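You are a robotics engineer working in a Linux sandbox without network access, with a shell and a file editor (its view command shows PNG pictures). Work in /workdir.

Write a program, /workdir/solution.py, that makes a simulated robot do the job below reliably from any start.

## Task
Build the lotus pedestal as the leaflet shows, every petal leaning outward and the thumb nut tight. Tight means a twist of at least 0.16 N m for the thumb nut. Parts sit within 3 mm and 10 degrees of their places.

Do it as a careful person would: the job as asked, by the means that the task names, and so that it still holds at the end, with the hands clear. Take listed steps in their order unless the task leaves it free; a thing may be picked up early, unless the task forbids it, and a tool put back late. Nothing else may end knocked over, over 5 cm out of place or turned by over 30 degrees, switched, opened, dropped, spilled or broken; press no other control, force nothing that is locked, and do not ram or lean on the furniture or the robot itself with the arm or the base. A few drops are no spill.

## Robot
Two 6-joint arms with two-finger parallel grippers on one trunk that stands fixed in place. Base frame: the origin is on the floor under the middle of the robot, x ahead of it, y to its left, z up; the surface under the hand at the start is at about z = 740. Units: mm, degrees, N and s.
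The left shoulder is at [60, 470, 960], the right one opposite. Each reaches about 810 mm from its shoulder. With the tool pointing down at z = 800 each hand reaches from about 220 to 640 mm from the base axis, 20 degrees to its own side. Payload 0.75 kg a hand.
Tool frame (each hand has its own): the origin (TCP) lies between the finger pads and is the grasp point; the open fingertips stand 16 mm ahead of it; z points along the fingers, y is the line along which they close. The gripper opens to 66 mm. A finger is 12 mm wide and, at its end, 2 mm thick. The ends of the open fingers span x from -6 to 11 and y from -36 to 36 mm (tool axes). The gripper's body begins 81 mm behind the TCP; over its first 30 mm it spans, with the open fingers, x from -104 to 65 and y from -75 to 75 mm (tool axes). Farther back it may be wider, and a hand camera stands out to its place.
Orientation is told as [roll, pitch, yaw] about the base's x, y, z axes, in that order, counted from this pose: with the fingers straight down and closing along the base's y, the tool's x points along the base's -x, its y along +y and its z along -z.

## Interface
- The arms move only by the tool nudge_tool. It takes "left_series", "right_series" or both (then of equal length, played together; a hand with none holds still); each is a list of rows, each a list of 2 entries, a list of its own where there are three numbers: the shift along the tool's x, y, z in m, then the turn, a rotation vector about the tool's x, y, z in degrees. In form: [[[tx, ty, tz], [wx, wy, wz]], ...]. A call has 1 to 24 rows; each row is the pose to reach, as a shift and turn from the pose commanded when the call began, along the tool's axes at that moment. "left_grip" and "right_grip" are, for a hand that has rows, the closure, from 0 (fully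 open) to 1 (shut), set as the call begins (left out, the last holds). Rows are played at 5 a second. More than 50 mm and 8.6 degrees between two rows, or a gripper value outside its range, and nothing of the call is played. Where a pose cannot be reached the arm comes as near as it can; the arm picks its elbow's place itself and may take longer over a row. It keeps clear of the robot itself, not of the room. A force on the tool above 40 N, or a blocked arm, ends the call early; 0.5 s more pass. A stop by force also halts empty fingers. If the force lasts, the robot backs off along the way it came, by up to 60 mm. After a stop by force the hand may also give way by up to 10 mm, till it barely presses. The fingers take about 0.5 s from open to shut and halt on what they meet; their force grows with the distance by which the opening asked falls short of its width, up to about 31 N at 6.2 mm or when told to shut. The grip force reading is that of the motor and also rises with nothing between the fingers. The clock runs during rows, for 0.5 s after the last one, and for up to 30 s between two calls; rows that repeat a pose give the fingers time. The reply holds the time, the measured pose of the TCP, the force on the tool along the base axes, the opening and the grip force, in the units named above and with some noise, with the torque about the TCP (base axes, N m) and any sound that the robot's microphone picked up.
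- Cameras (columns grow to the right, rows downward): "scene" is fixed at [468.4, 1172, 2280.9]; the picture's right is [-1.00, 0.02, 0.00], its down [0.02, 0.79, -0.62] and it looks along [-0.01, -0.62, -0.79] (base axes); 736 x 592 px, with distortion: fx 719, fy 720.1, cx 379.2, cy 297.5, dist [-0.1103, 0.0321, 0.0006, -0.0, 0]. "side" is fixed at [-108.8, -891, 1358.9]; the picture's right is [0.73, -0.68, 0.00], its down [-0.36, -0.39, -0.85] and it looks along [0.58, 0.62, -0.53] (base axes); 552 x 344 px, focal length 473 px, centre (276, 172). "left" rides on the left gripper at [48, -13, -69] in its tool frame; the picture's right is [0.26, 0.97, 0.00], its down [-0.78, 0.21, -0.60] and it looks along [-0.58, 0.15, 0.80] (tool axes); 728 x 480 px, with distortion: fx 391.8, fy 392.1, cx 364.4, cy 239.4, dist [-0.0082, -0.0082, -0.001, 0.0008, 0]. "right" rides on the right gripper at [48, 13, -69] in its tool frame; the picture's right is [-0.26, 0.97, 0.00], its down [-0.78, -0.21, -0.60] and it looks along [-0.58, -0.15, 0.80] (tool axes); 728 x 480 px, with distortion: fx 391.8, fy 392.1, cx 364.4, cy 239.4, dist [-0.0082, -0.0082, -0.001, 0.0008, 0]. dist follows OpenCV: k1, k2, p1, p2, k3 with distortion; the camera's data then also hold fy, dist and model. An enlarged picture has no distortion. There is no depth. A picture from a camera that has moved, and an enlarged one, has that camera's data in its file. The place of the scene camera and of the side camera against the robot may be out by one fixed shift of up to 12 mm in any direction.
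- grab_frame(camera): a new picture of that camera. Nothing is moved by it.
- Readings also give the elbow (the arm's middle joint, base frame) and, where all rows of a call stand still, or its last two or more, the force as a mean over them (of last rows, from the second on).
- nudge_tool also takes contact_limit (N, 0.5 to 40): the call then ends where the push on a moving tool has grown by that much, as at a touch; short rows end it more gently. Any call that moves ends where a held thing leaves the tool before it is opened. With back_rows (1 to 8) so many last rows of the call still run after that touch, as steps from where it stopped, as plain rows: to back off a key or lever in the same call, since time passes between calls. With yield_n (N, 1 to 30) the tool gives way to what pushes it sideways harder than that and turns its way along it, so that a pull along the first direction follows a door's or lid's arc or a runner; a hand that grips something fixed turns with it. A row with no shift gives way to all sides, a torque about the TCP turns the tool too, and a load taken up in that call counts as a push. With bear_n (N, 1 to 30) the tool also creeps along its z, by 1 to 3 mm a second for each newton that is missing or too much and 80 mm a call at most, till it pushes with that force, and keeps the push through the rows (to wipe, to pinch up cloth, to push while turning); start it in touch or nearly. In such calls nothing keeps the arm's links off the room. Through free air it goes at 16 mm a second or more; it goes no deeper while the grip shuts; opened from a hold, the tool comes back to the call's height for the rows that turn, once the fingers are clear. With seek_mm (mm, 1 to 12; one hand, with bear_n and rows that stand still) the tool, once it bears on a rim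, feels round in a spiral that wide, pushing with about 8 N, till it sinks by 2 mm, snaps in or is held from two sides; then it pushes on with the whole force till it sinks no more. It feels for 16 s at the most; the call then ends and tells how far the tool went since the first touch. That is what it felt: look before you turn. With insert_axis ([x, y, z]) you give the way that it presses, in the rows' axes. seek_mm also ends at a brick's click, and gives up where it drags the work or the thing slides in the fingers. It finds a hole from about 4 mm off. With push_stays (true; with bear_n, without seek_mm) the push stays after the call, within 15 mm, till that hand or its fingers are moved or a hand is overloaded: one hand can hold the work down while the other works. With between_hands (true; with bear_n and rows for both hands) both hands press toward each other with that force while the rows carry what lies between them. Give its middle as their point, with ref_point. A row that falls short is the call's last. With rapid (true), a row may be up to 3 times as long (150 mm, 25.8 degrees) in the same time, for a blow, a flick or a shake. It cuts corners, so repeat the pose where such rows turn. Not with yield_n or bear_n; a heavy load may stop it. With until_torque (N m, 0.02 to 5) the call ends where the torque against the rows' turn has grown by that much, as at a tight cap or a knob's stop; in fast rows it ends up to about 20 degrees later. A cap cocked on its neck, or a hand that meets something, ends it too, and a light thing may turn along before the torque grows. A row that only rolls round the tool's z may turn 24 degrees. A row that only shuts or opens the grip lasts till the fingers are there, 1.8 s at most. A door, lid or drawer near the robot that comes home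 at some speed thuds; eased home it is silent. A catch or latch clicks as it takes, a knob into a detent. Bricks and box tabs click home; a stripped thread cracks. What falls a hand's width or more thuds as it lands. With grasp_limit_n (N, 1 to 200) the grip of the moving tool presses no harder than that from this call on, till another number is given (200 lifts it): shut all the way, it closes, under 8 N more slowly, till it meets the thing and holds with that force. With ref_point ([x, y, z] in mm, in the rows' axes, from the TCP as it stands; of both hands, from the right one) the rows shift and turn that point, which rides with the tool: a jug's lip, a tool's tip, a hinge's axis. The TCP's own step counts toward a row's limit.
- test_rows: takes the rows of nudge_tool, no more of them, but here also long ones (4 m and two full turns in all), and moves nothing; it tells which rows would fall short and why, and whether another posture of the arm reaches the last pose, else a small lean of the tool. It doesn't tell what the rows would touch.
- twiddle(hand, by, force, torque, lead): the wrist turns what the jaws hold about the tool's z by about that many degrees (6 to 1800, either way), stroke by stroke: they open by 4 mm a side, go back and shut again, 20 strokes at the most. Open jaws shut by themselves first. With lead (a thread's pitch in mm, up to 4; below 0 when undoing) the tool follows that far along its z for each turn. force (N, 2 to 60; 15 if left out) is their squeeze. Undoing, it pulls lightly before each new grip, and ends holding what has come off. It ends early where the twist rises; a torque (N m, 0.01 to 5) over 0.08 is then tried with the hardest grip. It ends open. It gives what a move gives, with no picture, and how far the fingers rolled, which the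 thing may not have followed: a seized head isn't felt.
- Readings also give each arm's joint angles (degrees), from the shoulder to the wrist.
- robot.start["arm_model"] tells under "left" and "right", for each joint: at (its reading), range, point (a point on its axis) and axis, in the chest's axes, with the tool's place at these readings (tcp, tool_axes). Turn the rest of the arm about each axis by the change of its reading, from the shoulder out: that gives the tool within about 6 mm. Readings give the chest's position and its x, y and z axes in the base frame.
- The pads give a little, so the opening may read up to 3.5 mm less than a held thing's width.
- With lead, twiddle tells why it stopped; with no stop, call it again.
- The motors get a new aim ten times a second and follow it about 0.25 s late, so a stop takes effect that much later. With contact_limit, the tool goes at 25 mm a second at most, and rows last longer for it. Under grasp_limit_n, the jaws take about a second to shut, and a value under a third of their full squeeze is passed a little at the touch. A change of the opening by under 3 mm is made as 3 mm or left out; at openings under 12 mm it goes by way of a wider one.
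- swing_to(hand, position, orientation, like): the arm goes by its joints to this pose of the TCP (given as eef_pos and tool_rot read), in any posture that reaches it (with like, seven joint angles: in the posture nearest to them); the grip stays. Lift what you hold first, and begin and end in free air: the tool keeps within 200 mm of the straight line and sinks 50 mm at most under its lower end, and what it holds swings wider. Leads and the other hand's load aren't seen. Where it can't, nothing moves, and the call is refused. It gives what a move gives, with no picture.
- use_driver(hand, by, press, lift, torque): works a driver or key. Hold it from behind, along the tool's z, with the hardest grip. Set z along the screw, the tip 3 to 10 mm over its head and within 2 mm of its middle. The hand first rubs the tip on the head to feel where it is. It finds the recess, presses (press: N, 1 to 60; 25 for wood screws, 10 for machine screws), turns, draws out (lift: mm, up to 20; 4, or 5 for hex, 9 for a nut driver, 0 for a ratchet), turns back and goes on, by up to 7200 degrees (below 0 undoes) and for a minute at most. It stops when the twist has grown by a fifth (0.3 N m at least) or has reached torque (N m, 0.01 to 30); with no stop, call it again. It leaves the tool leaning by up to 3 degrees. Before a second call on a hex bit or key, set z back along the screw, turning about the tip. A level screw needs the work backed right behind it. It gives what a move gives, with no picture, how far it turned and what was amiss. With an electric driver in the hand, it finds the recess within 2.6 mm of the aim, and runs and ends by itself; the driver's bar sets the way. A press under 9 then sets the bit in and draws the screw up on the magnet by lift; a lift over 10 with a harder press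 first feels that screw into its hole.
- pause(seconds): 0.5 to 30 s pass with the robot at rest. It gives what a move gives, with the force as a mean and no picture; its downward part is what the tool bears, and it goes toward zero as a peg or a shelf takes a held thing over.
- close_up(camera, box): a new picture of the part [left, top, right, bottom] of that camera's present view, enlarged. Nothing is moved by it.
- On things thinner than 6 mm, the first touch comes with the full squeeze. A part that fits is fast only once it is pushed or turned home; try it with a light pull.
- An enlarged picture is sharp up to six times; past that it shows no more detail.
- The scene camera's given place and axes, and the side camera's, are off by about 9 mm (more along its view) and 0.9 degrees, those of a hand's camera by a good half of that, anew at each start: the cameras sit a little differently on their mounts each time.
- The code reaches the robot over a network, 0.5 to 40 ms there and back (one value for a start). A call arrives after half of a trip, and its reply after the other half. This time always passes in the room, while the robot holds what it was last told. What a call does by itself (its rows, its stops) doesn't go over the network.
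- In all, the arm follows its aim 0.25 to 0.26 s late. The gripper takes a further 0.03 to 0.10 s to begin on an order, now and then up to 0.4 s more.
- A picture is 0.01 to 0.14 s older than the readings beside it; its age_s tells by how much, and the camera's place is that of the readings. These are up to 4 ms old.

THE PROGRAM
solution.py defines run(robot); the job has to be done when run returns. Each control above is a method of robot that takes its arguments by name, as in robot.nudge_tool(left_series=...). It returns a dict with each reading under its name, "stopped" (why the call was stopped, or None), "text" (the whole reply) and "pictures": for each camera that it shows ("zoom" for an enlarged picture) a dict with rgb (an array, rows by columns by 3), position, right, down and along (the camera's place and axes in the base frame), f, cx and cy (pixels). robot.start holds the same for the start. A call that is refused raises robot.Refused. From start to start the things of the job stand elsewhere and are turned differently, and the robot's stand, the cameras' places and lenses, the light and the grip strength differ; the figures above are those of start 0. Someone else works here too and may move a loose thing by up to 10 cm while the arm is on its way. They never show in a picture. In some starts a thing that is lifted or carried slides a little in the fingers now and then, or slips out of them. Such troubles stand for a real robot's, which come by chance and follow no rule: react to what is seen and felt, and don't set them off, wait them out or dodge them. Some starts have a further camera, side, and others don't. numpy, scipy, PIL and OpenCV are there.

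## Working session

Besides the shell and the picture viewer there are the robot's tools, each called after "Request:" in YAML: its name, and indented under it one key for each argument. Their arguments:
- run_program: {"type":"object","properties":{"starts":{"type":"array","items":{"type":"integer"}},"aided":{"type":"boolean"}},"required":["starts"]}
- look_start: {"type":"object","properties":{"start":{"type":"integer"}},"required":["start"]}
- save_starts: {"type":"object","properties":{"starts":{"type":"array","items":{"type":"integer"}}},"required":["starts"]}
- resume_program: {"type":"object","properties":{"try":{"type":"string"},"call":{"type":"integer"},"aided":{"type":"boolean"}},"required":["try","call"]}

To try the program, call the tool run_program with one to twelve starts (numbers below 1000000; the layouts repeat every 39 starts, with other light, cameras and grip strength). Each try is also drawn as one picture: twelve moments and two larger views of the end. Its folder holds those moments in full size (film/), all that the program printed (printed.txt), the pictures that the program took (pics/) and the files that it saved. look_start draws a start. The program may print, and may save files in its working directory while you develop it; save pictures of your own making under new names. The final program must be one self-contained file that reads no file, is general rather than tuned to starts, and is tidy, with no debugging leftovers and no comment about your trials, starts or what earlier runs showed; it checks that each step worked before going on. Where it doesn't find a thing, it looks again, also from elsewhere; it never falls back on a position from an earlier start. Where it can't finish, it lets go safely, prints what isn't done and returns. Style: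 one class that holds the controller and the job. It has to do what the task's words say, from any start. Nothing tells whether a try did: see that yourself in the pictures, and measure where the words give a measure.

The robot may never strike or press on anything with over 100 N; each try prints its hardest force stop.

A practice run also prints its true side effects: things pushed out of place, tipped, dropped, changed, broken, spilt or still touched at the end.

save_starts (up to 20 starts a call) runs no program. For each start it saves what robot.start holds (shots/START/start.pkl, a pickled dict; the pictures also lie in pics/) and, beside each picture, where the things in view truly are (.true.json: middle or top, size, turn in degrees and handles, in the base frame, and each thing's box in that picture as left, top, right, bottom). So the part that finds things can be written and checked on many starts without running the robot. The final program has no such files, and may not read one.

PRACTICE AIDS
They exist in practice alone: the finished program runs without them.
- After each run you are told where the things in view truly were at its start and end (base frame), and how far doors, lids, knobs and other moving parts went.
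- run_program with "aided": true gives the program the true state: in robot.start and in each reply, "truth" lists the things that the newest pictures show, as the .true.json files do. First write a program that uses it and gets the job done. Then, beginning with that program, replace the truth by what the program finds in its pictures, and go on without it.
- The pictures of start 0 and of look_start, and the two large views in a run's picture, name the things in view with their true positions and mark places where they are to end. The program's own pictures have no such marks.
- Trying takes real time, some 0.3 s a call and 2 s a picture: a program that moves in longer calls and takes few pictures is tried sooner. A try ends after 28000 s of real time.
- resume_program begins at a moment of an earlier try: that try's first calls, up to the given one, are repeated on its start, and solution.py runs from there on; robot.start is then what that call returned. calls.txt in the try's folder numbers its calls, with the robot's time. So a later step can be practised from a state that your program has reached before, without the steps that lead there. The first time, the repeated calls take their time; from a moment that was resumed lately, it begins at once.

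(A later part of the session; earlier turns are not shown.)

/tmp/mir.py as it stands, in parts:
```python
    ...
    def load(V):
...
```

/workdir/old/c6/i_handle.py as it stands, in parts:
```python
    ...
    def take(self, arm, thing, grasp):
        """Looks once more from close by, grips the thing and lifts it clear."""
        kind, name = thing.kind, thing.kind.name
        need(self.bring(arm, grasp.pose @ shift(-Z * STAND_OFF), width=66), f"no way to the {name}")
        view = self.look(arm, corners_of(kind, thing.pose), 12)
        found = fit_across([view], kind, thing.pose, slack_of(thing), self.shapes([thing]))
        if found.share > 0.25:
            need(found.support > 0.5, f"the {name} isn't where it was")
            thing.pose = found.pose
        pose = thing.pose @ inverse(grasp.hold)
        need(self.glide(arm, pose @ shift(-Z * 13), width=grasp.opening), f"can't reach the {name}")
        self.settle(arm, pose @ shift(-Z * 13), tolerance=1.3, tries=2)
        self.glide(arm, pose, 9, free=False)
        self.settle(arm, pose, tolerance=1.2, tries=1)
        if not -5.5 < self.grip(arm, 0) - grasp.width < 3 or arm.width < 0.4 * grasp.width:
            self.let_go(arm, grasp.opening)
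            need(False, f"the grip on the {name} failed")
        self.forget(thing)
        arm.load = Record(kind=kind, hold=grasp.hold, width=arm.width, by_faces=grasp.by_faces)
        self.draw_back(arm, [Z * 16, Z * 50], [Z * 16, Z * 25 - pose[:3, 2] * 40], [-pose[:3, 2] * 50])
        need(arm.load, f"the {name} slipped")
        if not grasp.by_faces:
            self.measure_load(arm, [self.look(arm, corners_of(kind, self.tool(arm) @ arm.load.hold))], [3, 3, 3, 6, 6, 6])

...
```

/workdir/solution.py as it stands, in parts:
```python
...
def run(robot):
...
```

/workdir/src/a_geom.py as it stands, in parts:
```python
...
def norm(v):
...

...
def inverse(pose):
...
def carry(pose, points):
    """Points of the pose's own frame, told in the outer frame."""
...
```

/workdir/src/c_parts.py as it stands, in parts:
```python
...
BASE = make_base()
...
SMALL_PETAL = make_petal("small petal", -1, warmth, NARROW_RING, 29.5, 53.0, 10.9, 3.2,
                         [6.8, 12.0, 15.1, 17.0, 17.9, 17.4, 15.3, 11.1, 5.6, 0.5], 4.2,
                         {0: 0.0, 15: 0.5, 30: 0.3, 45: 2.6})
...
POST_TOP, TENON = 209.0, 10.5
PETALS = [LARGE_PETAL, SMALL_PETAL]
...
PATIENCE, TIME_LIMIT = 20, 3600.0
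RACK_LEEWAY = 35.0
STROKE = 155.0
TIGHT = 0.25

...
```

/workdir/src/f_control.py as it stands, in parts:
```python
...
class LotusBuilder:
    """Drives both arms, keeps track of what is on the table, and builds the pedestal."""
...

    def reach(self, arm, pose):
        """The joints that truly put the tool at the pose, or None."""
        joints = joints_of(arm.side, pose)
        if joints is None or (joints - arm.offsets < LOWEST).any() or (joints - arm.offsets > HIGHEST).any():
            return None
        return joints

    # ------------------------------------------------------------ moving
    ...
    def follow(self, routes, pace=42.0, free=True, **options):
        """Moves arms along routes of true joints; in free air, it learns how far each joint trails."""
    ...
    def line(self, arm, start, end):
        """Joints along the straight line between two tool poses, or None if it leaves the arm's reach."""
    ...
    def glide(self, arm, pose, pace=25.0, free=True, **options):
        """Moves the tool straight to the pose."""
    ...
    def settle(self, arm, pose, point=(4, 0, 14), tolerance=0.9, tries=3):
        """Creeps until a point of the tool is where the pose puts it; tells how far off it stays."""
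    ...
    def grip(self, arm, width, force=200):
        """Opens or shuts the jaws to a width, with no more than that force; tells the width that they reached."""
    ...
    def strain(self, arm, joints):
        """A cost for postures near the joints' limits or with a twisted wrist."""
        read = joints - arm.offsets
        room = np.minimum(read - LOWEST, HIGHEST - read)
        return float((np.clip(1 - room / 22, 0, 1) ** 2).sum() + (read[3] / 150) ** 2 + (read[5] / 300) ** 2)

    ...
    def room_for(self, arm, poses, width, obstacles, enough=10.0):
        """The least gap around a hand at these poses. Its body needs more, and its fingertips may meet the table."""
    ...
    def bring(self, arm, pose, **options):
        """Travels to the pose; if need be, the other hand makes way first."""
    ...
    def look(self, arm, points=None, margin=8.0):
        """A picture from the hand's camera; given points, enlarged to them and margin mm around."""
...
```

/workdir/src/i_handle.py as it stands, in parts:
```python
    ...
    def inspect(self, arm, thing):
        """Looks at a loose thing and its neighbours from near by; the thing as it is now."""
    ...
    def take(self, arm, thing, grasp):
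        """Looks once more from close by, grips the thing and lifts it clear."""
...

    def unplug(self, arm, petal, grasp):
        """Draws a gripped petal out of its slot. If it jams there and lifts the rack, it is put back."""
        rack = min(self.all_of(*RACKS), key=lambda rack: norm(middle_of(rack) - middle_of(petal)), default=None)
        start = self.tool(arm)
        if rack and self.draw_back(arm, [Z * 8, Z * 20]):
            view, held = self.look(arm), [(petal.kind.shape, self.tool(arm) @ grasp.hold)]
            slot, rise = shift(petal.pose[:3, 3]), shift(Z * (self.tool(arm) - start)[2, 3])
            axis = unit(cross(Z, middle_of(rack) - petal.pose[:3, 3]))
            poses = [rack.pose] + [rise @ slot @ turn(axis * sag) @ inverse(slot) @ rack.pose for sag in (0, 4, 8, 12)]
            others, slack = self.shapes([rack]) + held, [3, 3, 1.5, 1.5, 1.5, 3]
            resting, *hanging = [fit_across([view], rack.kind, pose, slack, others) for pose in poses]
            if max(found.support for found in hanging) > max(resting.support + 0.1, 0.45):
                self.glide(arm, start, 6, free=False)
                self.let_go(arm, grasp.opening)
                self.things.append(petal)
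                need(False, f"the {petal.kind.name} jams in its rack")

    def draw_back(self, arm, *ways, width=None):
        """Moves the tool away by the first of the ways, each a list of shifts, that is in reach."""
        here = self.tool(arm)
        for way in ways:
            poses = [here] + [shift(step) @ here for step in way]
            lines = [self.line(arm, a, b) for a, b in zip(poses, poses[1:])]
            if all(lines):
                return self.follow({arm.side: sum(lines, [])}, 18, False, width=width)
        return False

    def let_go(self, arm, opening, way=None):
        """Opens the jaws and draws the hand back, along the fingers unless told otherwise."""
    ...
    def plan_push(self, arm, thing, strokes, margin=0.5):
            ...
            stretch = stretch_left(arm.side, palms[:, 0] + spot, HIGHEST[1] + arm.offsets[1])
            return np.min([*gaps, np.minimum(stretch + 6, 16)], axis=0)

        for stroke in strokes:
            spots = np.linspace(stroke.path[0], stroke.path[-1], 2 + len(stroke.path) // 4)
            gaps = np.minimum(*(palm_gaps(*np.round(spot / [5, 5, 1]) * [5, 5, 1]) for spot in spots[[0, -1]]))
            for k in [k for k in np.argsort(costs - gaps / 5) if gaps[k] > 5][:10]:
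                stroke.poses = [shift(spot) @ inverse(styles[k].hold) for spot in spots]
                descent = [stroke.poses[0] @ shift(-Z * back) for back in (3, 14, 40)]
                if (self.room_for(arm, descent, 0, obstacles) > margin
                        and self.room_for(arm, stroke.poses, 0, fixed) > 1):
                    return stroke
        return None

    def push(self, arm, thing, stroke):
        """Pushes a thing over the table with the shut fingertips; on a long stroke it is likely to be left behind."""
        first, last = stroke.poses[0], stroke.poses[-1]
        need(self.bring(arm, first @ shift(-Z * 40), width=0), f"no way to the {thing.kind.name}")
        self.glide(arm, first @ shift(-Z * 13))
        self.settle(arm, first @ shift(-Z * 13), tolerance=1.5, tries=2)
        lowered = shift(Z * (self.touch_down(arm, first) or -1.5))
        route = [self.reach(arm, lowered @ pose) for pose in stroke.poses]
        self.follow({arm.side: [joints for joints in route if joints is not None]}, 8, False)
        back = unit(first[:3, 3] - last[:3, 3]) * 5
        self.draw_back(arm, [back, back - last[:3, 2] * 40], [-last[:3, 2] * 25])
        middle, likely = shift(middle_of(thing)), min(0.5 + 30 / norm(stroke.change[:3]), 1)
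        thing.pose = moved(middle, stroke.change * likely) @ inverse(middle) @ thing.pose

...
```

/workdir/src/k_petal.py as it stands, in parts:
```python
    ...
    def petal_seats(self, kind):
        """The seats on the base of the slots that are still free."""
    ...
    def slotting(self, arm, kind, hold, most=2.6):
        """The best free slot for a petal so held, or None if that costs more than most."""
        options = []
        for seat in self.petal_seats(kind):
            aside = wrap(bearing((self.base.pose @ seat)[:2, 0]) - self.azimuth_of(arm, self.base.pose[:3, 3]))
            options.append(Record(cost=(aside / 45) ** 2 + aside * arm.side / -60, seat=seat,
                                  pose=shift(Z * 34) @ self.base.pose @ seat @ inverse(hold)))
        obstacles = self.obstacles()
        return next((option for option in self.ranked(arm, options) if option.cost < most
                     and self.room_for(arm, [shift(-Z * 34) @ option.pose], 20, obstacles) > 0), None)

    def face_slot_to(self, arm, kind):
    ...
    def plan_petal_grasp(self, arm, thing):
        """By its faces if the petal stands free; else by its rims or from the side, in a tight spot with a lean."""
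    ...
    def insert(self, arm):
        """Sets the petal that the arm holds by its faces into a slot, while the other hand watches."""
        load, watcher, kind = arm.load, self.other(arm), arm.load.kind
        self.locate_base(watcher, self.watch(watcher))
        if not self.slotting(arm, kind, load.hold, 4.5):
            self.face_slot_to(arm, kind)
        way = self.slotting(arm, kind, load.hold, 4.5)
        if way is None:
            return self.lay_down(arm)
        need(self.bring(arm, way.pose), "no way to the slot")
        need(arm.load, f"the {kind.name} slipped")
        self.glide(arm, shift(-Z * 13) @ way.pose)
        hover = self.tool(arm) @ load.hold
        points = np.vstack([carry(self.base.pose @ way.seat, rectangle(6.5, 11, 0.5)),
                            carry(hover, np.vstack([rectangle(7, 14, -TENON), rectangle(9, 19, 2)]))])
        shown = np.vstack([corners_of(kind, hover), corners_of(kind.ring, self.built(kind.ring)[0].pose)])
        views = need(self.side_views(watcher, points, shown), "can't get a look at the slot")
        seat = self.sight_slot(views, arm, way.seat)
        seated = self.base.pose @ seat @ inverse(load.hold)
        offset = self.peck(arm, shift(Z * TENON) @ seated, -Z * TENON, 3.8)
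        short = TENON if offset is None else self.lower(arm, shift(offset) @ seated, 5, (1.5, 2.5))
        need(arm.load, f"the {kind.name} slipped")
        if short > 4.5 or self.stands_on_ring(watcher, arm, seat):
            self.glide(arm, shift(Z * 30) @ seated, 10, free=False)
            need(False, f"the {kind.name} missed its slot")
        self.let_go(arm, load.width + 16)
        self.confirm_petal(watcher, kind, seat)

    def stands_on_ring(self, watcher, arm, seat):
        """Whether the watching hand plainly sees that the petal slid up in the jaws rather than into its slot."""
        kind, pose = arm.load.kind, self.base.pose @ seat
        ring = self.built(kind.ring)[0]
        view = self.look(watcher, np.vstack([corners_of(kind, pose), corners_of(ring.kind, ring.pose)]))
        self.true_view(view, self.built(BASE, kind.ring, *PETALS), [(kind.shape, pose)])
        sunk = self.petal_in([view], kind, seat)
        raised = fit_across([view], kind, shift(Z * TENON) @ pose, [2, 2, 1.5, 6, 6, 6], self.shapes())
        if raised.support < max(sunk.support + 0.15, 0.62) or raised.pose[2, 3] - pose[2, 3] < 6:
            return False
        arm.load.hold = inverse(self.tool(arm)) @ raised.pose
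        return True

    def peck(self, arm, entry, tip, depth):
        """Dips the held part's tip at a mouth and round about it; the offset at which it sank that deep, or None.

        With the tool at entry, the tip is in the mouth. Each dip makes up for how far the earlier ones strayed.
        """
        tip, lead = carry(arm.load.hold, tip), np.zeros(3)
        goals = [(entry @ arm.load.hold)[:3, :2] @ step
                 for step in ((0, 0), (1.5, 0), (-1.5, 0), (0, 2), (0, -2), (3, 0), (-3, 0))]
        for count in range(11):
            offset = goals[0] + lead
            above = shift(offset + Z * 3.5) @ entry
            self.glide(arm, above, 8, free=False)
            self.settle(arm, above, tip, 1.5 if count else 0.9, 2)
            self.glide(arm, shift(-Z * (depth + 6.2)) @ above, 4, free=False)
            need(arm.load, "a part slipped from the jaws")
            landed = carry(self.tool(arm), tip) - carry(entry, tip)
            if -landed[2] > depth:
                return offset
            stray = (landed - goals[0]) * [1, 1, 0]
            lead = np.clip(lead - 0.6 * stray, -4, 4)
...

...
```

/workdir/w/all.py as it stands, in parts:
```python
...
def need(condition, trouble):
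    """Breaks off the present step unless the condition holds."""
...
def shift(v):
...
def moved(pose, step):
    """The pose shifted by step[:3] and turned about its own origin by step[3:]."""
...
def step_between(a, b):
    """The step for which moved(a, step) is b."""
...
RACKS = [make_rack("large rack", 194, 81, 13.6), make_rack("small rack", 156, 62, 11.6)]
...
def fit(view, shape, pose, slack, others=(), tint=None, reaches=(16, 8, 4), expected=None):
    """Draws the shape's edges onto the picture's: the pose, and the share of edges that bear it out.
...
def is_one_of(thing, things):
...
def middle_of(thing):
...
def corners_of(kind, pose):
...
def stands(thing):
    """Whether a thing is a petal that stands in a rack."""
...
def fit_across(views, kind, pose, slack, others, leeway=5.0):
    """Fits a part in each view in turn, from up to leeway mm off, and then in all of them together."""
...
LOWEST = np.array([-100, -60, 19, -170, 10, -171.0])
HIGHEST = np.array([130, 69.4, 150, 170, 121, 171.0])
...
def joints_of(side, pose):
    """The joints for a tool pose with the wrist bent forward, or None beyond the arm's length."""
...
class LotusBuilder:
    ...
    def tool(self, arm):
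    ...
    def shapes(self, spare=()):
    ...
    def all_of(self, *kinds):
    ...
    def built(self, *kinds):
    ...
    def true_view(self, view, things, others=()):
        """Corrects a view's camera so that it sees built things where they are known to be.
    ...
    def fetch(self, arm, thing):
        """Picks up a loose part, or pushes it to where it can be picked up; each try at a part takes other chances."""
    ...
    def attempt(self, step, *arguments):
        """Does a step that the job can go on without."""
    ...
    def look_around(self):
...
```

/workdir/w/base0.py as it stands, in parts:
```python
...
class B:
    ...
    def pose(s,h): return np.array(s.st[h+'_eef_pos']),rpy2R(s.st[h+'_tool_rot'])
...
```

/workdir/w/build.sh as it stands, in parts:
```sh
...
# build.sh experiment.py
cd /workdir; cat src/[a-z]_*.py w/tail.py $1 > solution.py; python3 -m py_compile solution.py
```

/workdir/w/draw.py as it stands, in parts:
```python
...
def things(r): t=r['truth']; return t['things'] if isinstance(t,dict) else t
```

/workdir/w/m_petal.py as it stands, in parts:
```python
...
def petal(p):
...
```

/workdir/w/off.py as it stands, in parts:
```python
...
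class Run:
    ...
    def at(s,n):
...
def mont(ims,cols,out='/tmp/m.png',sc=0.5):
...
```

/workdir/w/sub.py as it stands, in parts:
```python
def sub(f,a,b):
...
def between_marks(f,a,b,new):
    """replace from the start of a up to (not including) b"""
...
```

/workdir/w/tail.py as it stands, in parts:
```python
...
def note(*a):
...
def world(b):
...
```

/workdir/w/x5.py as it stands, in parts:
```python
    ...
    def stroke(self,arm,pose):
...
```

```bash
cd /workdir && sed -i 's/^ns=.*/ns=[n for n,W in C.items() if not W["loads"]][::-1]/' w/o4.py && time python3 w/o4.py; tail -3 runs/029_start17/log.txt | cut -c1-200
```

```text
leaflet [685.2  72.5 864.7] 1
large rack [659.  411.1 748.1] -3
small rack [ 664.6 -273.3  748.7] 1
small petal [ 656.9 -173.1  752.8] -63
small petal [ 762.6 -348.5  742.6] -92
small petal [ 450.6 -317.3  744.1] 170
small petal [ 568.9 -301.4  743.7] 50
seed pod [ 546.  -475.1  757.3] 4
small petal [ 431.8 -261.6  744.2] 7
small petal [375.2 -92.8 745.8] -168
stamen collar [ 394.6 -183.3  744.7] 2
thumb nut [ 415.5 -360.   745.7] 0
narrow petal ring [409.3 509.5 752.6] 50
[788.2  71.5 740. ] [425.6  30.8 740. ]
0.7818405941842788 [  4.7 -10.3  -0.6  -1.2   0.4  -0.3]
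0.8844277006057165 [ 701.8 -171.1  744.7] -44.797953548451765
(0, 0) None 0.2 push 15 gap 66.0 0.2568232314058285 route True [ 22.2  55.7  64.4  33.8  18.9 137.1]
(2, 0) None 0.2 push 15 gap 66.0 -2.2362547594336117 route True [ 22.4  56.9  59.8  24.2  24.1 146.8]
(-2, 0) None 0.2 push 15 gap 66.0 -0.6009005746636689 route True [ 22.3  55.3  65.2  34.4  18.6 136.4]
(0, 2) None 0.2 push 15 gap 66.0 -1.3639490314313605 route True [ 22.4  55.8  64.   33.5  19.1 137.5]
(0, -2) None 0.2 push 15 gap 66.0 7.102718111062934 route True [ 21.7  55.1  64.4  33.5  19.6 -22.7]
(3, 3) None 0.2 push 12 gap 66.0 2.016782896340093 route True [ 22.2  55.7  64.3  33.8  19.  157. ]
(-3, -3) None 0.2 push 15 gap 66.0 5.674319068259827 route True [ 22.   55.4  61.9  25.3  23.8 -14.5]
[1297 2369s]   add -> None
[1297 2369s]   add -> None
[1297 2369s]  !! search_for RuntimeError('no large petal is to be seen')
real	0m10.849s
user	0m17.769s
sys	0m0.694s
```

```bash
cd /workdir && cat > w/o5.py <<'E'
exec(open('/workdir/w/off.py').read())
np.set_printoptions(precision=2,suppress=True,linewidth=170)
def test(v,rack,foot,others):
    out=[]
    for slack,reaches in (([2,2,1,.5,.5,1.5],(14,8,4)),([3,3,1,.5,.5,2],(24,14,8,4))):
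        f=fit(v,rack.kind.shape,rack.pose,slack,others,rack.kind.tint,reaches)
        out.append('sup %.2f len %4.0f moved %4.1f'%(f.support,f.length,norm(carry(f.pose@inverse(rack.pose),foot)-foot)))
    return ' | '.join(out)
for d in sorted(glob.glob('runs/029_*')+glob.glob('runs/03[3-5]_*')):
    try: r=Run(d)
    except Exception as e: continue
    for n,V in r.V.items():
        if V['tag']!='unplug': continue
        b,v=r.at(n); arm=b.arms[v.side]; kind=arm.load.kind; hp=b.tool(arm)@arm.load.hold; held=[(kind.shape,hp)]
        rack=min(b.all_of(*RACKS),key=lambda k:norm(middle_of(k)-hp[:3,3]))
        slot=min((rack.pose@s for s in rack.kind.slots),key=lambda s:norm((s-hp)[:3,3]))
        print(d[5:].ljust(12),str(n).ljust(4),test(v,rack,slot[:3,3],b.shapes([rack])+held))
E
time python3 w/o5.py; grep -n "peck(" -B3 -A3 src/l_nut.py src/j_stack.py; grep -n "^def moved" -A6 src/a_geom.py; cat w/sub.py; cat w/x13.py
```

```text
029_start17  272  sup 0.84 len  637 moved  1.0 | sup 0.84 len  638 moved  1.0
029_start17  309  sup 0.95 len  830 moved  2.7 | sup 0.95 len  830 moved  2.7
029_start19  310  sup 0.97 len  546 moved  0.7 | sup 0.97 len  550 moved  0.7
029_start23  197  sup 0.93 len 1249 moved  0.8 | sup 0.93 len 1249 moved  0.8
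029_start23  287  sup 0.98 len  754 moved  1.6 | sup 0.98 len  754 moved  1.7
029_start23  321  sup 0.96 len  807 moved  0.5 | sup 0.96 len  807 moved  0.5
029_start28  415  sup 0.90 len  773 moved  3.5 | sup 0.89 len  779 moved  3.5
029_start30  691  sup 0.88 len  940 moved  2.4 | sup 0.88 len  940 moved  2.4
029_start7   253  sup 0.97 len  868 moved  3.2 | sup 0.97 len  868 moved  3.2
035_start14  716  sup 0.97 len 1028 moved  2.7 | sup 0.97 len 1028 moved  2.7
035_start23  243  sup 0.63 len 1191 moved  7.5 | sup 0.63 len 1191 moved  7.5
035_start23  287  sup 0.98 len  744 moved  0.6 | sup 0.98 len  744 moved  0.6
035_start23  326  sup 0.95 len  831 moved  0.7 | sup 0.95 len  831 moved  0.7
035_start32  792  sup 0.98 len  957 moved  0.9 | sup 0.98 len  957 moved  0.9
035_start34  765  sup 0.94 len  783 moved  2.2 | sup 0.94 len  783 moved  2.2
035_start35  999  sup 0.91 len  450 moved  2.1 | sup 0.91 len  450 moved  2.1
035_start37  232  sup 0.94 len  258 moved  3.0 | sup 0.94 len  258 moved  3.0
035_start5   417  sup 0.35 len  249 moved  3.2 | sup 0.36 len  254 moved  3.3
035_start5   440  sup 0.99 len  265 moved  3.0 | sup 1.00 len  265 moved  3.0
035_start7   323  sup 0.97 len  884 moved  2.8 | sup 0.97 len  884 moved  2.8
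src/l_nut.py-14-            return self.arrange_base()
src/l_nut.py-15-        self.aim_over_post(arm, ways[0])
src/l_nut.py-16-        entry = self.base.pose @ ways[0].seat @ inverse(load.hold)
src/l_nut.py:17:        offset = self.peck(arm, entry, np.zeros(3), 5.5)
src/l_nut.py-18-        if offset is not None:
src/l_nut.py-19-            self.glide(arm, shift(offset - Z * 11) @ entry, 4, free=False)
src/l_nut.py-20-        if offset is None or not self.sits_on_stud(watcher, arm):
96:def moved(pose, step):
97-    """The pose shifted by step[:3] and turned about its own origin by step[3:]."""
98-    new = turn(step[3:]) @ pose
99-    new[:3, 3] = pose[:3, 3] + step[:3]
100-    return new
101-
102-
def sub(f,a,b):
    f='/workdir/'+f; s=open(f).read(); assert s.count(a)==1,(f,a,s.count(a)); open(f,'w').write(s.replace(a,b))
def between_marks(f,a,b,new):
    """replace from the start of a up to (not including) b"""
    f='/workdir/'+f; s=open(f).read(); assert s.count(a)==1,(f,a,s.count(a)); i=s.index(a); j=s.index(b,i+1) if b else len(s); open(f,'w').write(s[:i]+new+s[j:])
START=int(os.getcwd().split('start')[-1].split('_')[0]) if 'start' in os.getcwd() else -1
def behind(b,t):
    return any(x>45 and abs(y)<r.kind.size[1]/2+35 for r in b.all_of(*RACKS) for x,y,_ in [carry(inverse(r.pose),middle_of(t))]) and not stands(t)
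def channel(b):
    out=[]; done=[]
    hard=sorted([(t.kind,middle_of(t)) for t in b.all_of(*LOOSE) if behind(b,t)],key=lambda h:(h[1][1]>0,-abs(h[1][1]))); note('HARD',[h[1] for h in hard])
    for kind,m in hard:
        arm=b.arms[1 if m[1]>0 else -1]; n0=SPY.n
        near=lambda:min(b.all_of(kind),key=lambda t:norm(middle_of(t)-m))
        if arm.side not in done:
            done.append(arm.side)
            try: out.append(('pull',b.widen_gap(arm,near())))
            except RuntimeError as e: out.append(str(e))
            note('RACKS',[step_between(r.home,r.pose) for r in b.all_of(*RACKS)])
        for k in range(5):
            t=near(); CHECK[SPY.n]=world(b)
            try: b.fetch(arm,t)
            except RuntimeError: pass
            if arm.load or b.clock>430: break
            if is_one_of(t,b.things): m=middle_of(t)
        out.append((kind.name[:7],n0,k+1 if arm.load else 'FAIL'))
        if arm.load: b.attempt(b.lay_down,arm)
        if b.clock>400: break
    print(out,[np.round(step_between(r.home,r.pose)[[0,1,5]]).tolist() for r in b.all_of(*RACKS)])
def leaning(b):
    rng=np.random.default_rng(START); out=[]
    while b.clock<420:
        kind=PETALS[rng.integers(2)]; skew=[0,30,15][rng.integers(3)]; tilt=[27,36,43][rng.integers(3)]
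        arm=b.arms[kind.side]
        gs=lambda:[g for l in (6,-6) for g in rim_grasps(kind,False,l) if abs(g.style[0])==skew and abs(g.style[1])==tilt]
        thing=next((t for t in sorted(b.all_of(kind),key=lambda t:t.failures) if lies_level(t) and next(b.clear_grasps(arm,t,gs()),None)),None)
        if thing is None: b.take_in(b.robot.pause(seconds=1)); continue
        try:
            thing=b.inspect(arm,thing); thing.failures+=2
            b.take(arm,thing,need(next(b.clear_grasps(arm,thing,gs()),None),'no grasp'))
            b.lay_down(arm); out.append((kind.name[0],skew,tilt,'ok'))
        except RuntimeError as e: out.append((kind.name[0],skew,tilt,str(e)[-12:]))
    print(' '.join('%s%d/%d:%s'%o for o in out))
def experiment(b):
    b.look_around(); CHECK[SPY.n]=world(b)
    leaning(b) if START in (31,32,34) else channel(b)
real	0m2.620s
user	0m2.639s
sys	0m0.058s
```

```bash
cd /workdir && cat > /tmp/e1.py <<'E'
exec(open('/workdir/w/sub.py').read())
between_marks('src/i_handle.py','    def unplug(self','    def draw_back(self','''    def unplug(self, arm, petal, grasp):
        """Rocks a gripped petal out of its slot. Unless the rack is seen to stay behind, the petal is put back."""
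        def rack_seen(pose, slack, reaches):
            others = self.shapes([rack]) + [(petal.kind.shape, self.tool(arm) @ grasp.hold)]
            return fit(self.look(arm), rack.kind.shape, pose, slack, others, rack.kind.tint, reaches)

        rack = min(self.all_of(*RACKS), key=lambda rack: norm(middle_of(rack) - middle_of(petal)), default=None)
        if rack is None:
            return
        start, foot = self.tool(arm), shift(petal.pose[:3, 3])
        before = rack_seen(rack.pose, [4, 4, 1, 0.5, 0.5, 3], (24, 14, 8, 4))
        steps = [np.r_[Z * 0.75 * k, np.sin(np.array([0.8, 0.55, 1.05]) * k) * ROCKING] for k in range(1, 17)]
        route = [self.reach(arm, moved(foot, step) @ inverse(foot) @ start) for step in [*steps, np.r_[Z * 25, 0, 0, 0]]]
        self.follow({arm.side: [joints for joints in route if joints is not None] or [self.joints(arm)]}, 14, False)
        after = rack_seen(before.pose, [2, 2, 1, 0.5, 0.5, 1.5], (14, 8, 4))
        strayed = norm((after.pose @ inverse(before.pose) @ foot - foot)[:3, 3])
        if arm.load and (after.support < 0.75 * before.support or strayed > 6):
            self.glide(arm, start, 6, free=False)
            self.let_go(arm, grasp.opening)
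            self.things.append(petal)
            need(False, f"the {petal.kind.name} jams in its rack")

''')
sub('src/c_parts.py','RACK_LEEWAY = 35.0\n','RACK_LEEWAY = 35.0\nROCKING = np.array([2.5, 2.5, 4.0])\n')
sub('src/i_handle.py','''        need(self.bring(arm, first @ shift(-Z * 40), width=0), f"no way to the {thing.kind.name}")
''','''        self.grip(arm, 0)
        need(self.bring(arm, first @ shift(-Z * 40)), f"no way to the {thing.kind.name}")
''')
sub('src/i_handle.py','''                descent = [stroke.poses[0] @ shift(-Z * back) for back in (3, 14, 40)]
                if (self.room_for(arm, descent, 0, obstacles) > margin
''','''                *descent, stand_off = [stroke.poses[0] @ shift(-Z * back) for back in (3, 14, 40)]
                if (self.room_for(arm, descent, 0, obstacles) > margin
                        and self.room_for(arm, [stand_off], 0, obstacles) > 3
''')
sub('src/f_control.py','''    def reach(self, arm, pose):
        """The joints that truly put the tool at the pose, or None."""
        joints = joints_of(arm.side, pose)
        if joints is None or (joints - arm.offsets < LOWEST).any() or (joints - arm.offsets > HIGHEST).any():
            return None
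        return joints
''','''    def play_left(self, arm, joints):
        """How far each joint is from the nearer of its limits."""
        return np.minimum(joints - arm.offsets - LOWEST, HIGHEST - joints + arm.offsets)

    def reach(self, arm, pose, spare=0.0):
        """The joints that truly put the tool at the pose, with so many degrees to spare; or None."""
        joints = joints_of(arm.side, pose)
        return None if joints is None or self.play_left(arm, joints).min() < spare else joints
'''.replace('play_left','joint_room'))
sub('src/f_control.py','''        read = joints - arm.offsets
        room = np.minimum(read - LOWEST, HIGHEST - read)
''','''        read, room = joints - arm.offsets, self.joint_room(arm, joints)
''')
sub('src/k_petal.py','''if option.cost < most
                     and self.room_for''','''if option.cost < most
                     and self.reach(arm, shift(-Z * 34) @ option.pose, 2.5) is not None
                     and self.room_for''')
sub('src/k_petal.py','''        offset = self.peck(arm, shift(Z * TENON) @ seated, -Z * TENON, 3.8)
''','''        need(self.line(arm, shift(Z * 25) @ seated, shift(-Z * 3) @ seated), "the slot is out of reach")
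        offset = self.peck(arm, shift(Z * TENON) @ seated, -Z * TENON, 3.8, 6)
''')
sub('src/k_petal.py','if short > 4.5 or self.stands_on_ring(watcher, arm, seat):','if short > 4.5 or not self.seen_in_slot(watcher, arm, seat):')
between_marks('src/k_petal.py','    def stands_on_ring(self','    def peck(self','''    def seen_in_slot(self, watcher, arm, seat):
        """Whether the watching hand sees the held petal down in its slot, rather than slid or swivelled in the jaws."""
        kind, pose = arm.load.kind, self.base.pose @ seat
        ring = self.built(kind.ring)[0]
        view = self.look(watcher, np.vstack([corners_of(kind, pose), corners_of(ring.kind, ring.pose)]))
        self.true_view(view, self.built(BASE, kind.ring, *PETALS), [(kind.shape, pose)])
        sunk = max(fit_across([view], kind, guess, [1.5, 1.5, 1.5, 3, 3, 3], self.shapes(), 3).support
                   for guess in (pose, self.tool(arm) @ arm.load.hold))
        raised = fit_across([view], kind, shift(Z * TENON) @ pose, [2, 2, 1.5, 6, 6, 6], self.shapes())
        if raised.support > max(sunk + 0.15, 0.62) and raised.pose[2, 3] - pose[2, 3] > 6:
            arm.load.hold = inverse(self.tool(arm)) @ raised.pose
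            return False
        return sunk > 0.45

''')
sub('src/k_petal.py','def peck(self, arm, entry, tip, depth):','def peck(self, arm, entry, tip, depth, dips=11):')
sub('src/k_petal.py','for count in range(11):','for count in range(dips):')
sub('w/tail.py','stands_on_ring','seen_in_slot')
E
python3 /tmp/e1.py && cat > w/x14.py <<'E'
START=int(os.getcwd().split('start')[-1].split('_')[0]) if 'start' in os.getcwd() else -1
_fit=fit
def fit(view,shape,pose,*a,**k):
    f=_fit(view,shape,pose,*a,**k)
    if STACKN[-1:]==['unplug']: note('RACKFIT',f.support,f.length,step_between(pose,f.pose))
    return f
_unplug=LotusBuilder.unplug
def unplug(self,arm,petal,grasp):
    start=self.tool(arm); _unplug(self,arm,petal,grasp)
    self.settle(arm,shift(Z*14)@start); self.glide(arm,start,5,free=False); self.let_go(arm,grasp.opening); self.things.append(petal); need(False,'free')
def cycles(b):
    global ROCKING
    LotusBuilder.unplug=unplug; out=[]; k=0
    while b.clock<470:
        st=[t for t in b.all_of(*PETALS) if stands(t)]
        if not st: break
        t=st[k//2%len(st)]; arm=b.arms[t.kind.side]; ROCKING=np.array([2.5,2.5,4])*(k%2); k+=1
        try:
            if k%4==1: t=b.inspect(arm,t)
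            b.setbacks=5
            b.take(arm,t,need(b.plan_petal_grasp(arm,t),'none'))
        except RuntimeError as e: out.append(('R' if ROCKING.any() else 'S')+':'+str(e)[-8:]); note('RESULT',out[-1])
        if arm.load: b.attempt(b.lay_down,arm)
    print(' '.join(out))
def corner(b):
    arm=b.arms[-1]; m=np.array([670,-172,745]); out=[]
    for k in range(9):
        t=min(b.all_of(SMALL_PETAL),key=lambda t:norm(middle_of(t)-m)); CHECK[SPY.n]=world(b)
        try: b.fetch(arm,t); out.append(np.round(middle_of(t)[:2]).tolist())
        except RuntimeError as e: out.append(str(e))
        if arm.load or b.clock>450: break
        if is_one_of(t,b.things): m=middle_of(t)
    print(out,bool(arm.load))
def experiment(b):
    b.look_around(); CHECK[SPY.n]=world(b)
    corner(b) if START in (56,49) else cycles(b)
E
bash w/build.sh w/x14.py && cat > w/o6.py <<'E'
exec(open('/workdir/w/off.py').read())
rows=pickle.load(open('/tmp/rows.pkl','rb')); R={}; bad=[]
for sup,d,n,res,after,dips in rows:
    r=R.get(d) or R.setdefault(d,Run(d))
    b,v=r.at(n); arm=b.arms[-v.side]; kind=arm.load.kind; held=b.tool(arm)@arm.load.hold
    seat=min(b.petal_seats(kind),key=lambda s:norm((b.base.pose@s-held)[:3,3]))
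    b.look=lambda *a:v; hold=arm.load.hold
    if not b.seen_in_slot(b.arms[v.side],arm,seat): bad.append(('missed',d,n))
    arm.load.hold=hold
    m=max(k for k in r.V if k<n); b2,v2=r.at(m); v2.covers=v.covers; b.look=lambda *a:v2
    if b.seen_in_slot(b.arms[v.side],arm,seat): bad.append(('false',d,n))
print(len(rows),bad)
E
time python3 w/o6.py
```

```text
245 [('false', 'runs/029_start25', 979)]
real	0m50.248s
user	0m50.003s
sys	0m0.340s
```

Request:
run_program:
  starts: [58,62,59,56]
  aided: true

```text
start 58: the program ran to its end; ended at 289 s after 156 calls; force stops 0; side effects: none; picture: runs/038_start58/film.png
truly, at the start (base frame, mm): pedestal base middle [450.0, 60.0, 844.0], turned -60.0 degrees; petal skirt middle [450.0, 235.0, 755.0], turned -90.0 degrees; ribbed bead middle [516.0, 384.0, 751.0], turned -109.0 degrees; flower plate middle [485.0, -111.0, 748.0], turned -89.0 degrees; wide petal ring middle [478.0, -225.0, 754.0], turned -86.0 degrees; narrow petal ring middle [477.0, 631.0, 753.0], turned 8.0 degrees; stamen collar middle [384.0, -231.0, 746.0], turned 109.0 degrees; seed pod middle [447.0, -433.0, 757.0], turned -8.0 degrees; large petal middle [347.0, 435.0, 746.0], turned 166.0 degrees; large petal middle [393.0, 575.0, 746.0], turned 40.0 degrees; large petal middle [391.0, 337.0, 746.0], turned -20.0 degrees; large petal middle [696.0, 539.0, 746.0], turned 129.0 degrees; large petal middle [685.0, 411.0, 764.0], turned -140.0 degrees; large petal middle [670.0, 333.0, 781.0], turned -176.0 degrees; small petal middle [471.0, -371.0, 746.0], turned -42.0 degrees; small petal middle [646.0, -190.0, 756.0], turned -106.0 degrees
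truly, at the end (base frame, mm): pedestal base middle [405.0, 94.0, 844.0], turned -60.0 degrees; petal skirt middle [450.0, 235.0, 755.0], turned -90.0 degrees; ribbed bead middle [516.0, 384.0, 751.0], turned -109.0 degrees; flower plate middle [485.0, -111.0, 748.0], turned -89.0 degrees; wide petal ring middle [478.0, -225.0, 754.0], turned -86.0 degrees; narrow petal ring middle [476.0, 631.0, 753.0], turned 8.0 degrees; stamen collar middle [384.0, -231.0, 746.0], turned 109.0 degrees; seed pod middle [447.0, -433.0, 757.0], turned -8.0 degrees; large petal middle [347.0, 430.0, 746.0], turned 171.0 degrees; large petal middle [330.0, 587.0, 746.0], turned 17.0 degrees; large petal middle [391.0, 337.0, 746.0], turned -20.0 degrees; large petal middle [696.0, 539.0, 746.0], turned 129.0 degrees; large petal middle [532.0, 596.0, 746.0], turned 168.0 degrees; large petal middle [516.0, 445.0, 747.0], turned -113.0 degrees; small petal middle [471.0, -371.0, 746.0], turned -42.0 degrees; small petal middle [646.0, -190.0, 756.0], turned -106.0 degrees
S:e it was R:free S:free
built 0 calls 156 sim 289.4 real 407 cpu 24

start 62: the program ran to its end; ended at 424 s after 249 calls; force stops 0; side effects: none; picture: runs/038_start62/film.png
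truly, at the start (base frame, mm): pedestal base middle [400.0, -40.0, 844.0], turned -60.0 degrees; petal skirt middle [397.0, 175.0, 755.0], turned 95.0 degrees; ribbed bead middle [557.0, 491.0, 751.0], turned 87.0 degrees; flower plate middle [410.0, -210.0, 748.0], turned -90.0 degrees; wide petal ring middle [412.0, -326.0, 754.0], turned -84.0 degrees; narrow petal ring middle [425.0, 433.0, 753.0], turned -131.0 degrees; stamen collar middle [325.0, -515.0, 746.0], turned -97.0 degrees; seed pod middle [291.0, -241.0, 757.0], turned -117.0 degrees; large petal middle [430.0, 311.0, 746.0], turned 39.0 degrees; large petal middle [647.0, 516.0, 746.0], turned -3.0 degrees; large petal middle [512.0, 220.0, 781.0], turned -180.0 degrees; large petal middle [581.0, 382.0, 781.0], turned -180.0 degrees; large petal middle [662.0, 382.0, 746.0], turned 105.0 degrees; large petal middle [582.0, 220.0, 781.0], turned -180.0 degrees; small petal middle [477.0, -598.0, 746.0], turned -24.0 degrees; small petal middle [676.0, -354.0, 746.0], turned 103.0 degrees
truly, at the end (base frame, mm): pedestal base middle [400.0, -40.0, 844.0], turned -60.0 degrees; petal skirt middle [397.0, 175.0, 755.0], turned 95.0 degrees; ribbed bead middle [569.0, 490.0, 751.0], turned 88.0 degrees; flower plate middle [410.0, -210.0, 748.0], turned -90.0 degrees; wide petal ring middle [412.0, -326.0, 754.0], turned -84.0 degrees; narrow petal ring middle [425.0, 433.0, 753.0], turned -131.0 degrees; stamen collar middle [325.0, -515.0, 746.0], turned -97.0 degrees; seed pod middle [291.0, -241.0, 757.0], turned -117.0 degrees; large petal middle [430.0, 311.0, 746.0], turned 39.0 degrees; large petal middle [647.0, 516.0, 746.0], turned -3.0 degrees; large petal middle [376.0, 533.0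, 746.0], turned -104.0 degrees; large petal middle [516.0, 512.0, 746.0], turned 21.0 degrees; large petal middle [662.0, 382.0, 746.0], turned 105.0 degrees; large petal middle [579.0, 179.0, 750.0], turned 156.0 degrees; small petal middle [477.0, -598.0, 746.0], turned -24.0 degrees; small petal middle [676.0, -354.0, 746.0], turned 103.0 degrees
S:its rack R:its rack S:e it was R:e it was R:ge petal S:e it was R:e it was S:ge petal R:e it was S:ge petal R:free S:free R:free S:e it was R:e it was S:its rack R:free S:e it was R:e it was
built 0 calls 249 sim 423.9 real 667 cpu 78

start 59: the program ran to its end; ended at 333 s after 210 calls; force stops 0; side effects: none; picture: runs/038_start59/film.png
truly, at the start (base frame, mm): pedestal base middle [355.0, -95.0, 844.0], turned 17.0 degrees; petal skirt middle [373.0, 113.0, 755.0], turned -95.0 degrees; ribbed bead middle [332.0, 256.0, 751.0], turned -8.0 degrees; flower plate middle [412.0, -286.0, 748.0], turned -85.0 degrees; wide petal ring middle [406.0, -398.0, 754.0], turned -89.0 degrees; narrow petal ring middle [371.0, 397.0, 753.0], turned -166.0 degrees; stamen collar middle [308.0, -282.0, 746.0], turned 24.0 degrees; seed pod middle [386.0, -586.0, 757.0], turned -129.0 degrees; large petal middle [524.0, 336.0, 781.0], turned 180.0 degrees; large petal middle [472.0, 471.0, 746.0], turned -128.0 degrees; large petal middle [421.0, 235.0, 746.0], turned 8.0 degrees; large petal middle [594.0, 336.0, 781.0], turned 180.0 degrees; large petal middle [669.0, 251.0, 746.0], turned -81.0 degrees; large petal middle [663.0, 372.0, 746.0], turned -146.0 degrees; small petal middle [301.0, -357.0, 746.0], turned 127.0 degrees; small petal middle [287.0, -439.0, 746.0], turned 179.0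 degrees
truly, at the end (base frame, mm): pedestal base middle [355.0, -95.0, 844.0], turned 17.0 degrees; petal skirt middle [373.0, 113.0, 755.0], turned -95.0 degrees; ribbed bead middle [332.0, 256.0, 751.0], turned -8.0 degrees; flower plate middle [412.0, -286.0, 748.0], turned -85.0 degrees; wide petal ring middle [406.0, -398.0, 754.0], turned -89.0 degrees; narrow petal ring middle [371.0, 397.0, 753.0], turned -166.0 degrees; stamen collar middle [308.0, -282.0, 746.0], turned 24.0 degrees; seed pod middle [386.0, -586.0, 757.0], turned -129.0 degrees; large petal middle [520.0, 381.0, 746.0], turned 174.0 degrees; large petal middle [472.0, 471.0, 746.0], turned -128.0 degrees; large petal middle [421.0, 235.0, 746.0], turned 8.0 degrees; large petal middle [554.0, 456.0, 746.0], turned 69.0 degrees; large petal middle [669.0, 251.0, 746.0], turned -81.0 degrees; large petal middle [663.0, 372.0, 746.0], turned -146.0 degrees; small petal middle [301.0, -357.0, 746.0], turned 127.0 degrees; small petal middle [287.0, -439.0, 746.0], turned 179.0 degrees
S:e it was R:free R:e it was S:e it was R:e it was S:e it was R:e it was S:e it was R:e it was S:e it was R:e it was S:e it was R:e it was S:e it was R:e it was S:its rack R:e it was S:e it was R:e it was S:e it was R:e it was S:e it was R:e it was S:e it was R:e it was S:its rack R:e it was S:e it was
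built 0 calls 210 sim 332.8 real 524 cpu 45

start 56: the program ran to its end; ended at 268 s after 132 calls; force stops 0; side effects: lotus small is still touched; picture: runs/038_start56/film.png
truly, at the start (base frame, mm): pedestal base middle [500.0, 60.0, 844.0], turned -60.0 degrees; petal skirt middle [486.0, 338.0, 755.0], turned -93.0 degrees; ribbed bead middle [427.0, 220.0, 751.0], turned -100.0 degrees; flower plate middle [514.0, -112.0, 748.0], turned -95.0 degrees; wide petal ring middle [507.0, -231.0, 754.0], turned -100.0 degrees; narrow petal ring middle [425.0, 501.0, 753.0], turned -131.0 degrees; stamen collar middle [397.0, -190.0, 746.0], turned -124.0 degrees; seed pod middle [544.0, -485.0, 757.0], turned -129.0 degrees; large petal middle [500.0, 588.0, 746.0], turned -96.0 degrees; large petal middle [576.0, 400.0, 746.0], turned -68.0 degrees; large petal middle [627.0, 321.0, 781.0], turned 176.0 degrees; large petal middle [769.0, 439.0, 746.0], turned 98.0 degrees; large petal middle [615.0, 572.0, 746.0], turned -163.0 degrees; large petal middle [697.0, 316.0, 781.0], turned 176.0 degrees; small petal middle [761.0, -362.0, 746.0], turned -95.0 degrees; small petal middle [569.0, -312.0, 746.0], turned 49.0 degrees
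truly, at the end (base frame, mm): pedestal base middle [500.0, 60.0, 844.0], turned -60.0 degrees; petal skirt middle [486.0, 338.0, 755.0], turned -93.0 degrees; ribbed bead middle [427.0, 220.0, 751.0], turned -100.0 degrees; flower plate middle [514.0, -112.0, 748.0], turned -95.0 degrees; wide petal ring middle [507.0, -231.0, 754.0], turned -100.0 degrees; narrow petal ring middle [425.0, 501.0, 753.0], turned -131.0 degrees; stamen collar middle [397.0, -190.0, 746.0], turned -124.0 degrees; seed pod middle [544.0, -485.0, 757.0], turned -129.0 degrees; large petal middle [500.0, 588.0, 746.0], turned -96.0 degrees; large petal middle [576.0, 400.0, 746.0], turned -68.0 degrees; large petal middle [627.0, 321.0, 781.0], turned 176.0 degrees; large petal middle [769.0, 439.0, 746.0], turned 98.0 degrees; large petal middle [615.0, 572.0, 746.0], turned -163.0 degrees; large petal middle [697.0, 316.0, 781.0], turned 176.0 degrees; small petal middle [761.0, -362.0, 746.0], turned -95.0 degrees; small petal middle [569.0, -312.0, 746.0], turned 49.0 degrees
[[670.0, -168.0], [670.0, -168.0], [673.0, -172.0], [587.0, -183.0], [584.0, -168.0]] True
built 0 calls 132 sim 268.4 real 370 cpu 33
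```

```bash
cd /workdir && for s in 58 62 59; do echo == $s; grep -h "RACKFIT\|RESULT.*\(free\|rack\)\|STOPPED\|SHORT\|SOUND" runs/038_start$s/log.txt | cut -c1-110; done; python3 - <<'E'
import pickle,cv2,glob,subprocess
fs=[]
for s in (58,62,59):
    d=f'runs/038_start{s}'; V=pickle.load(open(d+'/views.pkl','rb'))['views']
    fs+=[f'{d}/d{v["n"]:04d}.jpg' for v in V if v['tag']=='unplug']
subprocess.run(['python3','w/mont.py','/tmp/m.png','6','0.42']+fs)
E
```

```text
== 58
[121 240s]   RACKFIT 0.94 636.02 [-0.2 -0.5 0.4 -0.1 0.7 -0.0]
[124 246s]   RACKFIT 0.96 487.95 [-2.8 -2.6 0.5 -0.1 0.0 1.4]
[129 252s] RESULT R:free
[135 257s]   RACKFIT 0.94 634.29 [-2.0 -3.6 0.4 -0.1 0.7 1.6]
[137 258s]   RACKFIT 0.75 529.89 [1.5 -2.2 -0.3 0.1 0.1 -0.8]
[143 264s] RESULT S:free
== 62
[83 179s]   RACKFIT 0.91 545.73 [-0.6 0.3 0.0 -0.5 1.4 0.2]
[85 181s]   RACKFIT 0.47 582.87 [0.2 4.4 4.1 -1.4 3.2 -0.0]
[88 185s] RESULT S:its rack
[94 190s]   RACKFIT 0.94 1153.75 [1.0 -0.1 0.7 0.6 0.1 -0.9]
[97 196s]   RACKFIT 0.68 1199.99 [-1.2 -0.4 -1.3 -0.3 0.5 0.5]
[100 201s] RESULT R:its rack
[152 296s]   RACKFIT 0.98 371.84 [-0.2 0.1 0.3 -0.1 -0.1 0.1]
[155 302s]   RACKFIT 0.97 336.79 [-2.2 -1.9 0.2 0.2 -0.0 1.0]
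[161 308s] RESULT R:free
[172 323s]   RACKFIT 0.90 294.00 [0.1 -0.1 -0.4 0.3 -0.2 -0.3]
[174 325s]   RACKFIT 0.90 697.33 [-1.1 0.3 1.3 0.2 0.7 -0.2]
[179 331s] RESULT S:free
[187 342s]   RACKFIT 0.99 322.88 [0.6 -0.2 0.0 -0.0 -0.0 0.1]
[190 348s]   RACKFIT 0.77 358.21 [1.8 -1.2 -1.2 -0.3 -0.5 0.6]
[196 355s] RESULT R:free
[210 372s]   RACKFIT 0.94 765.34 [0.0 -0.0 0.5 -0.2 0.8 -0.1]
[212 374s]   RACKFIT 0.23 911.16 [-2.9 2.4 -0.6 0.4 -0.1 1.8]
[215 378s] RESULT S:its rack
[221 383s]   RACKFIT 0.89 447.00 [0.1 -1.2 -0.6 -0.1 0.0 -0.2]
[224 389s]   RACKFIT 0.88 722.86 [1.9 1.0 0.5 -0.0 0.1 -2.2]
[229 394s] RESULT R:free
== 59
[89 171s]   RACKFIT 0.94 174.00 [0.3 1.9 0.0 0.0 -0.0 0.1]
[92 177s]   RACKFIT 0.75 171.00 [1.9 -2.6 0.2 -0.0 0.2 -0.0]
[98 183s] RESULT R:free
[161 275s]   RACKFIT 0.99 848.03 [1.5 -1.1 -0.3 -0.1 -0.1 0.1]
[163 277s]   RACKFIT 0.72 861.95 [-0.4 4.0 1.2 0.5 0.9 0.4]
[166 281s] RESULT S:its rack
[199 319s]   RACKFIT 0.97 528.72 [0.5 -0.6 -0.7 -0.1 0.1 0.1]
[201 321s]   RACKFIT 0.58 509.82 [1.6 4.2 1.1 1.3 0.4 -0.2]
[204 325s] RESULT S:its rack
```

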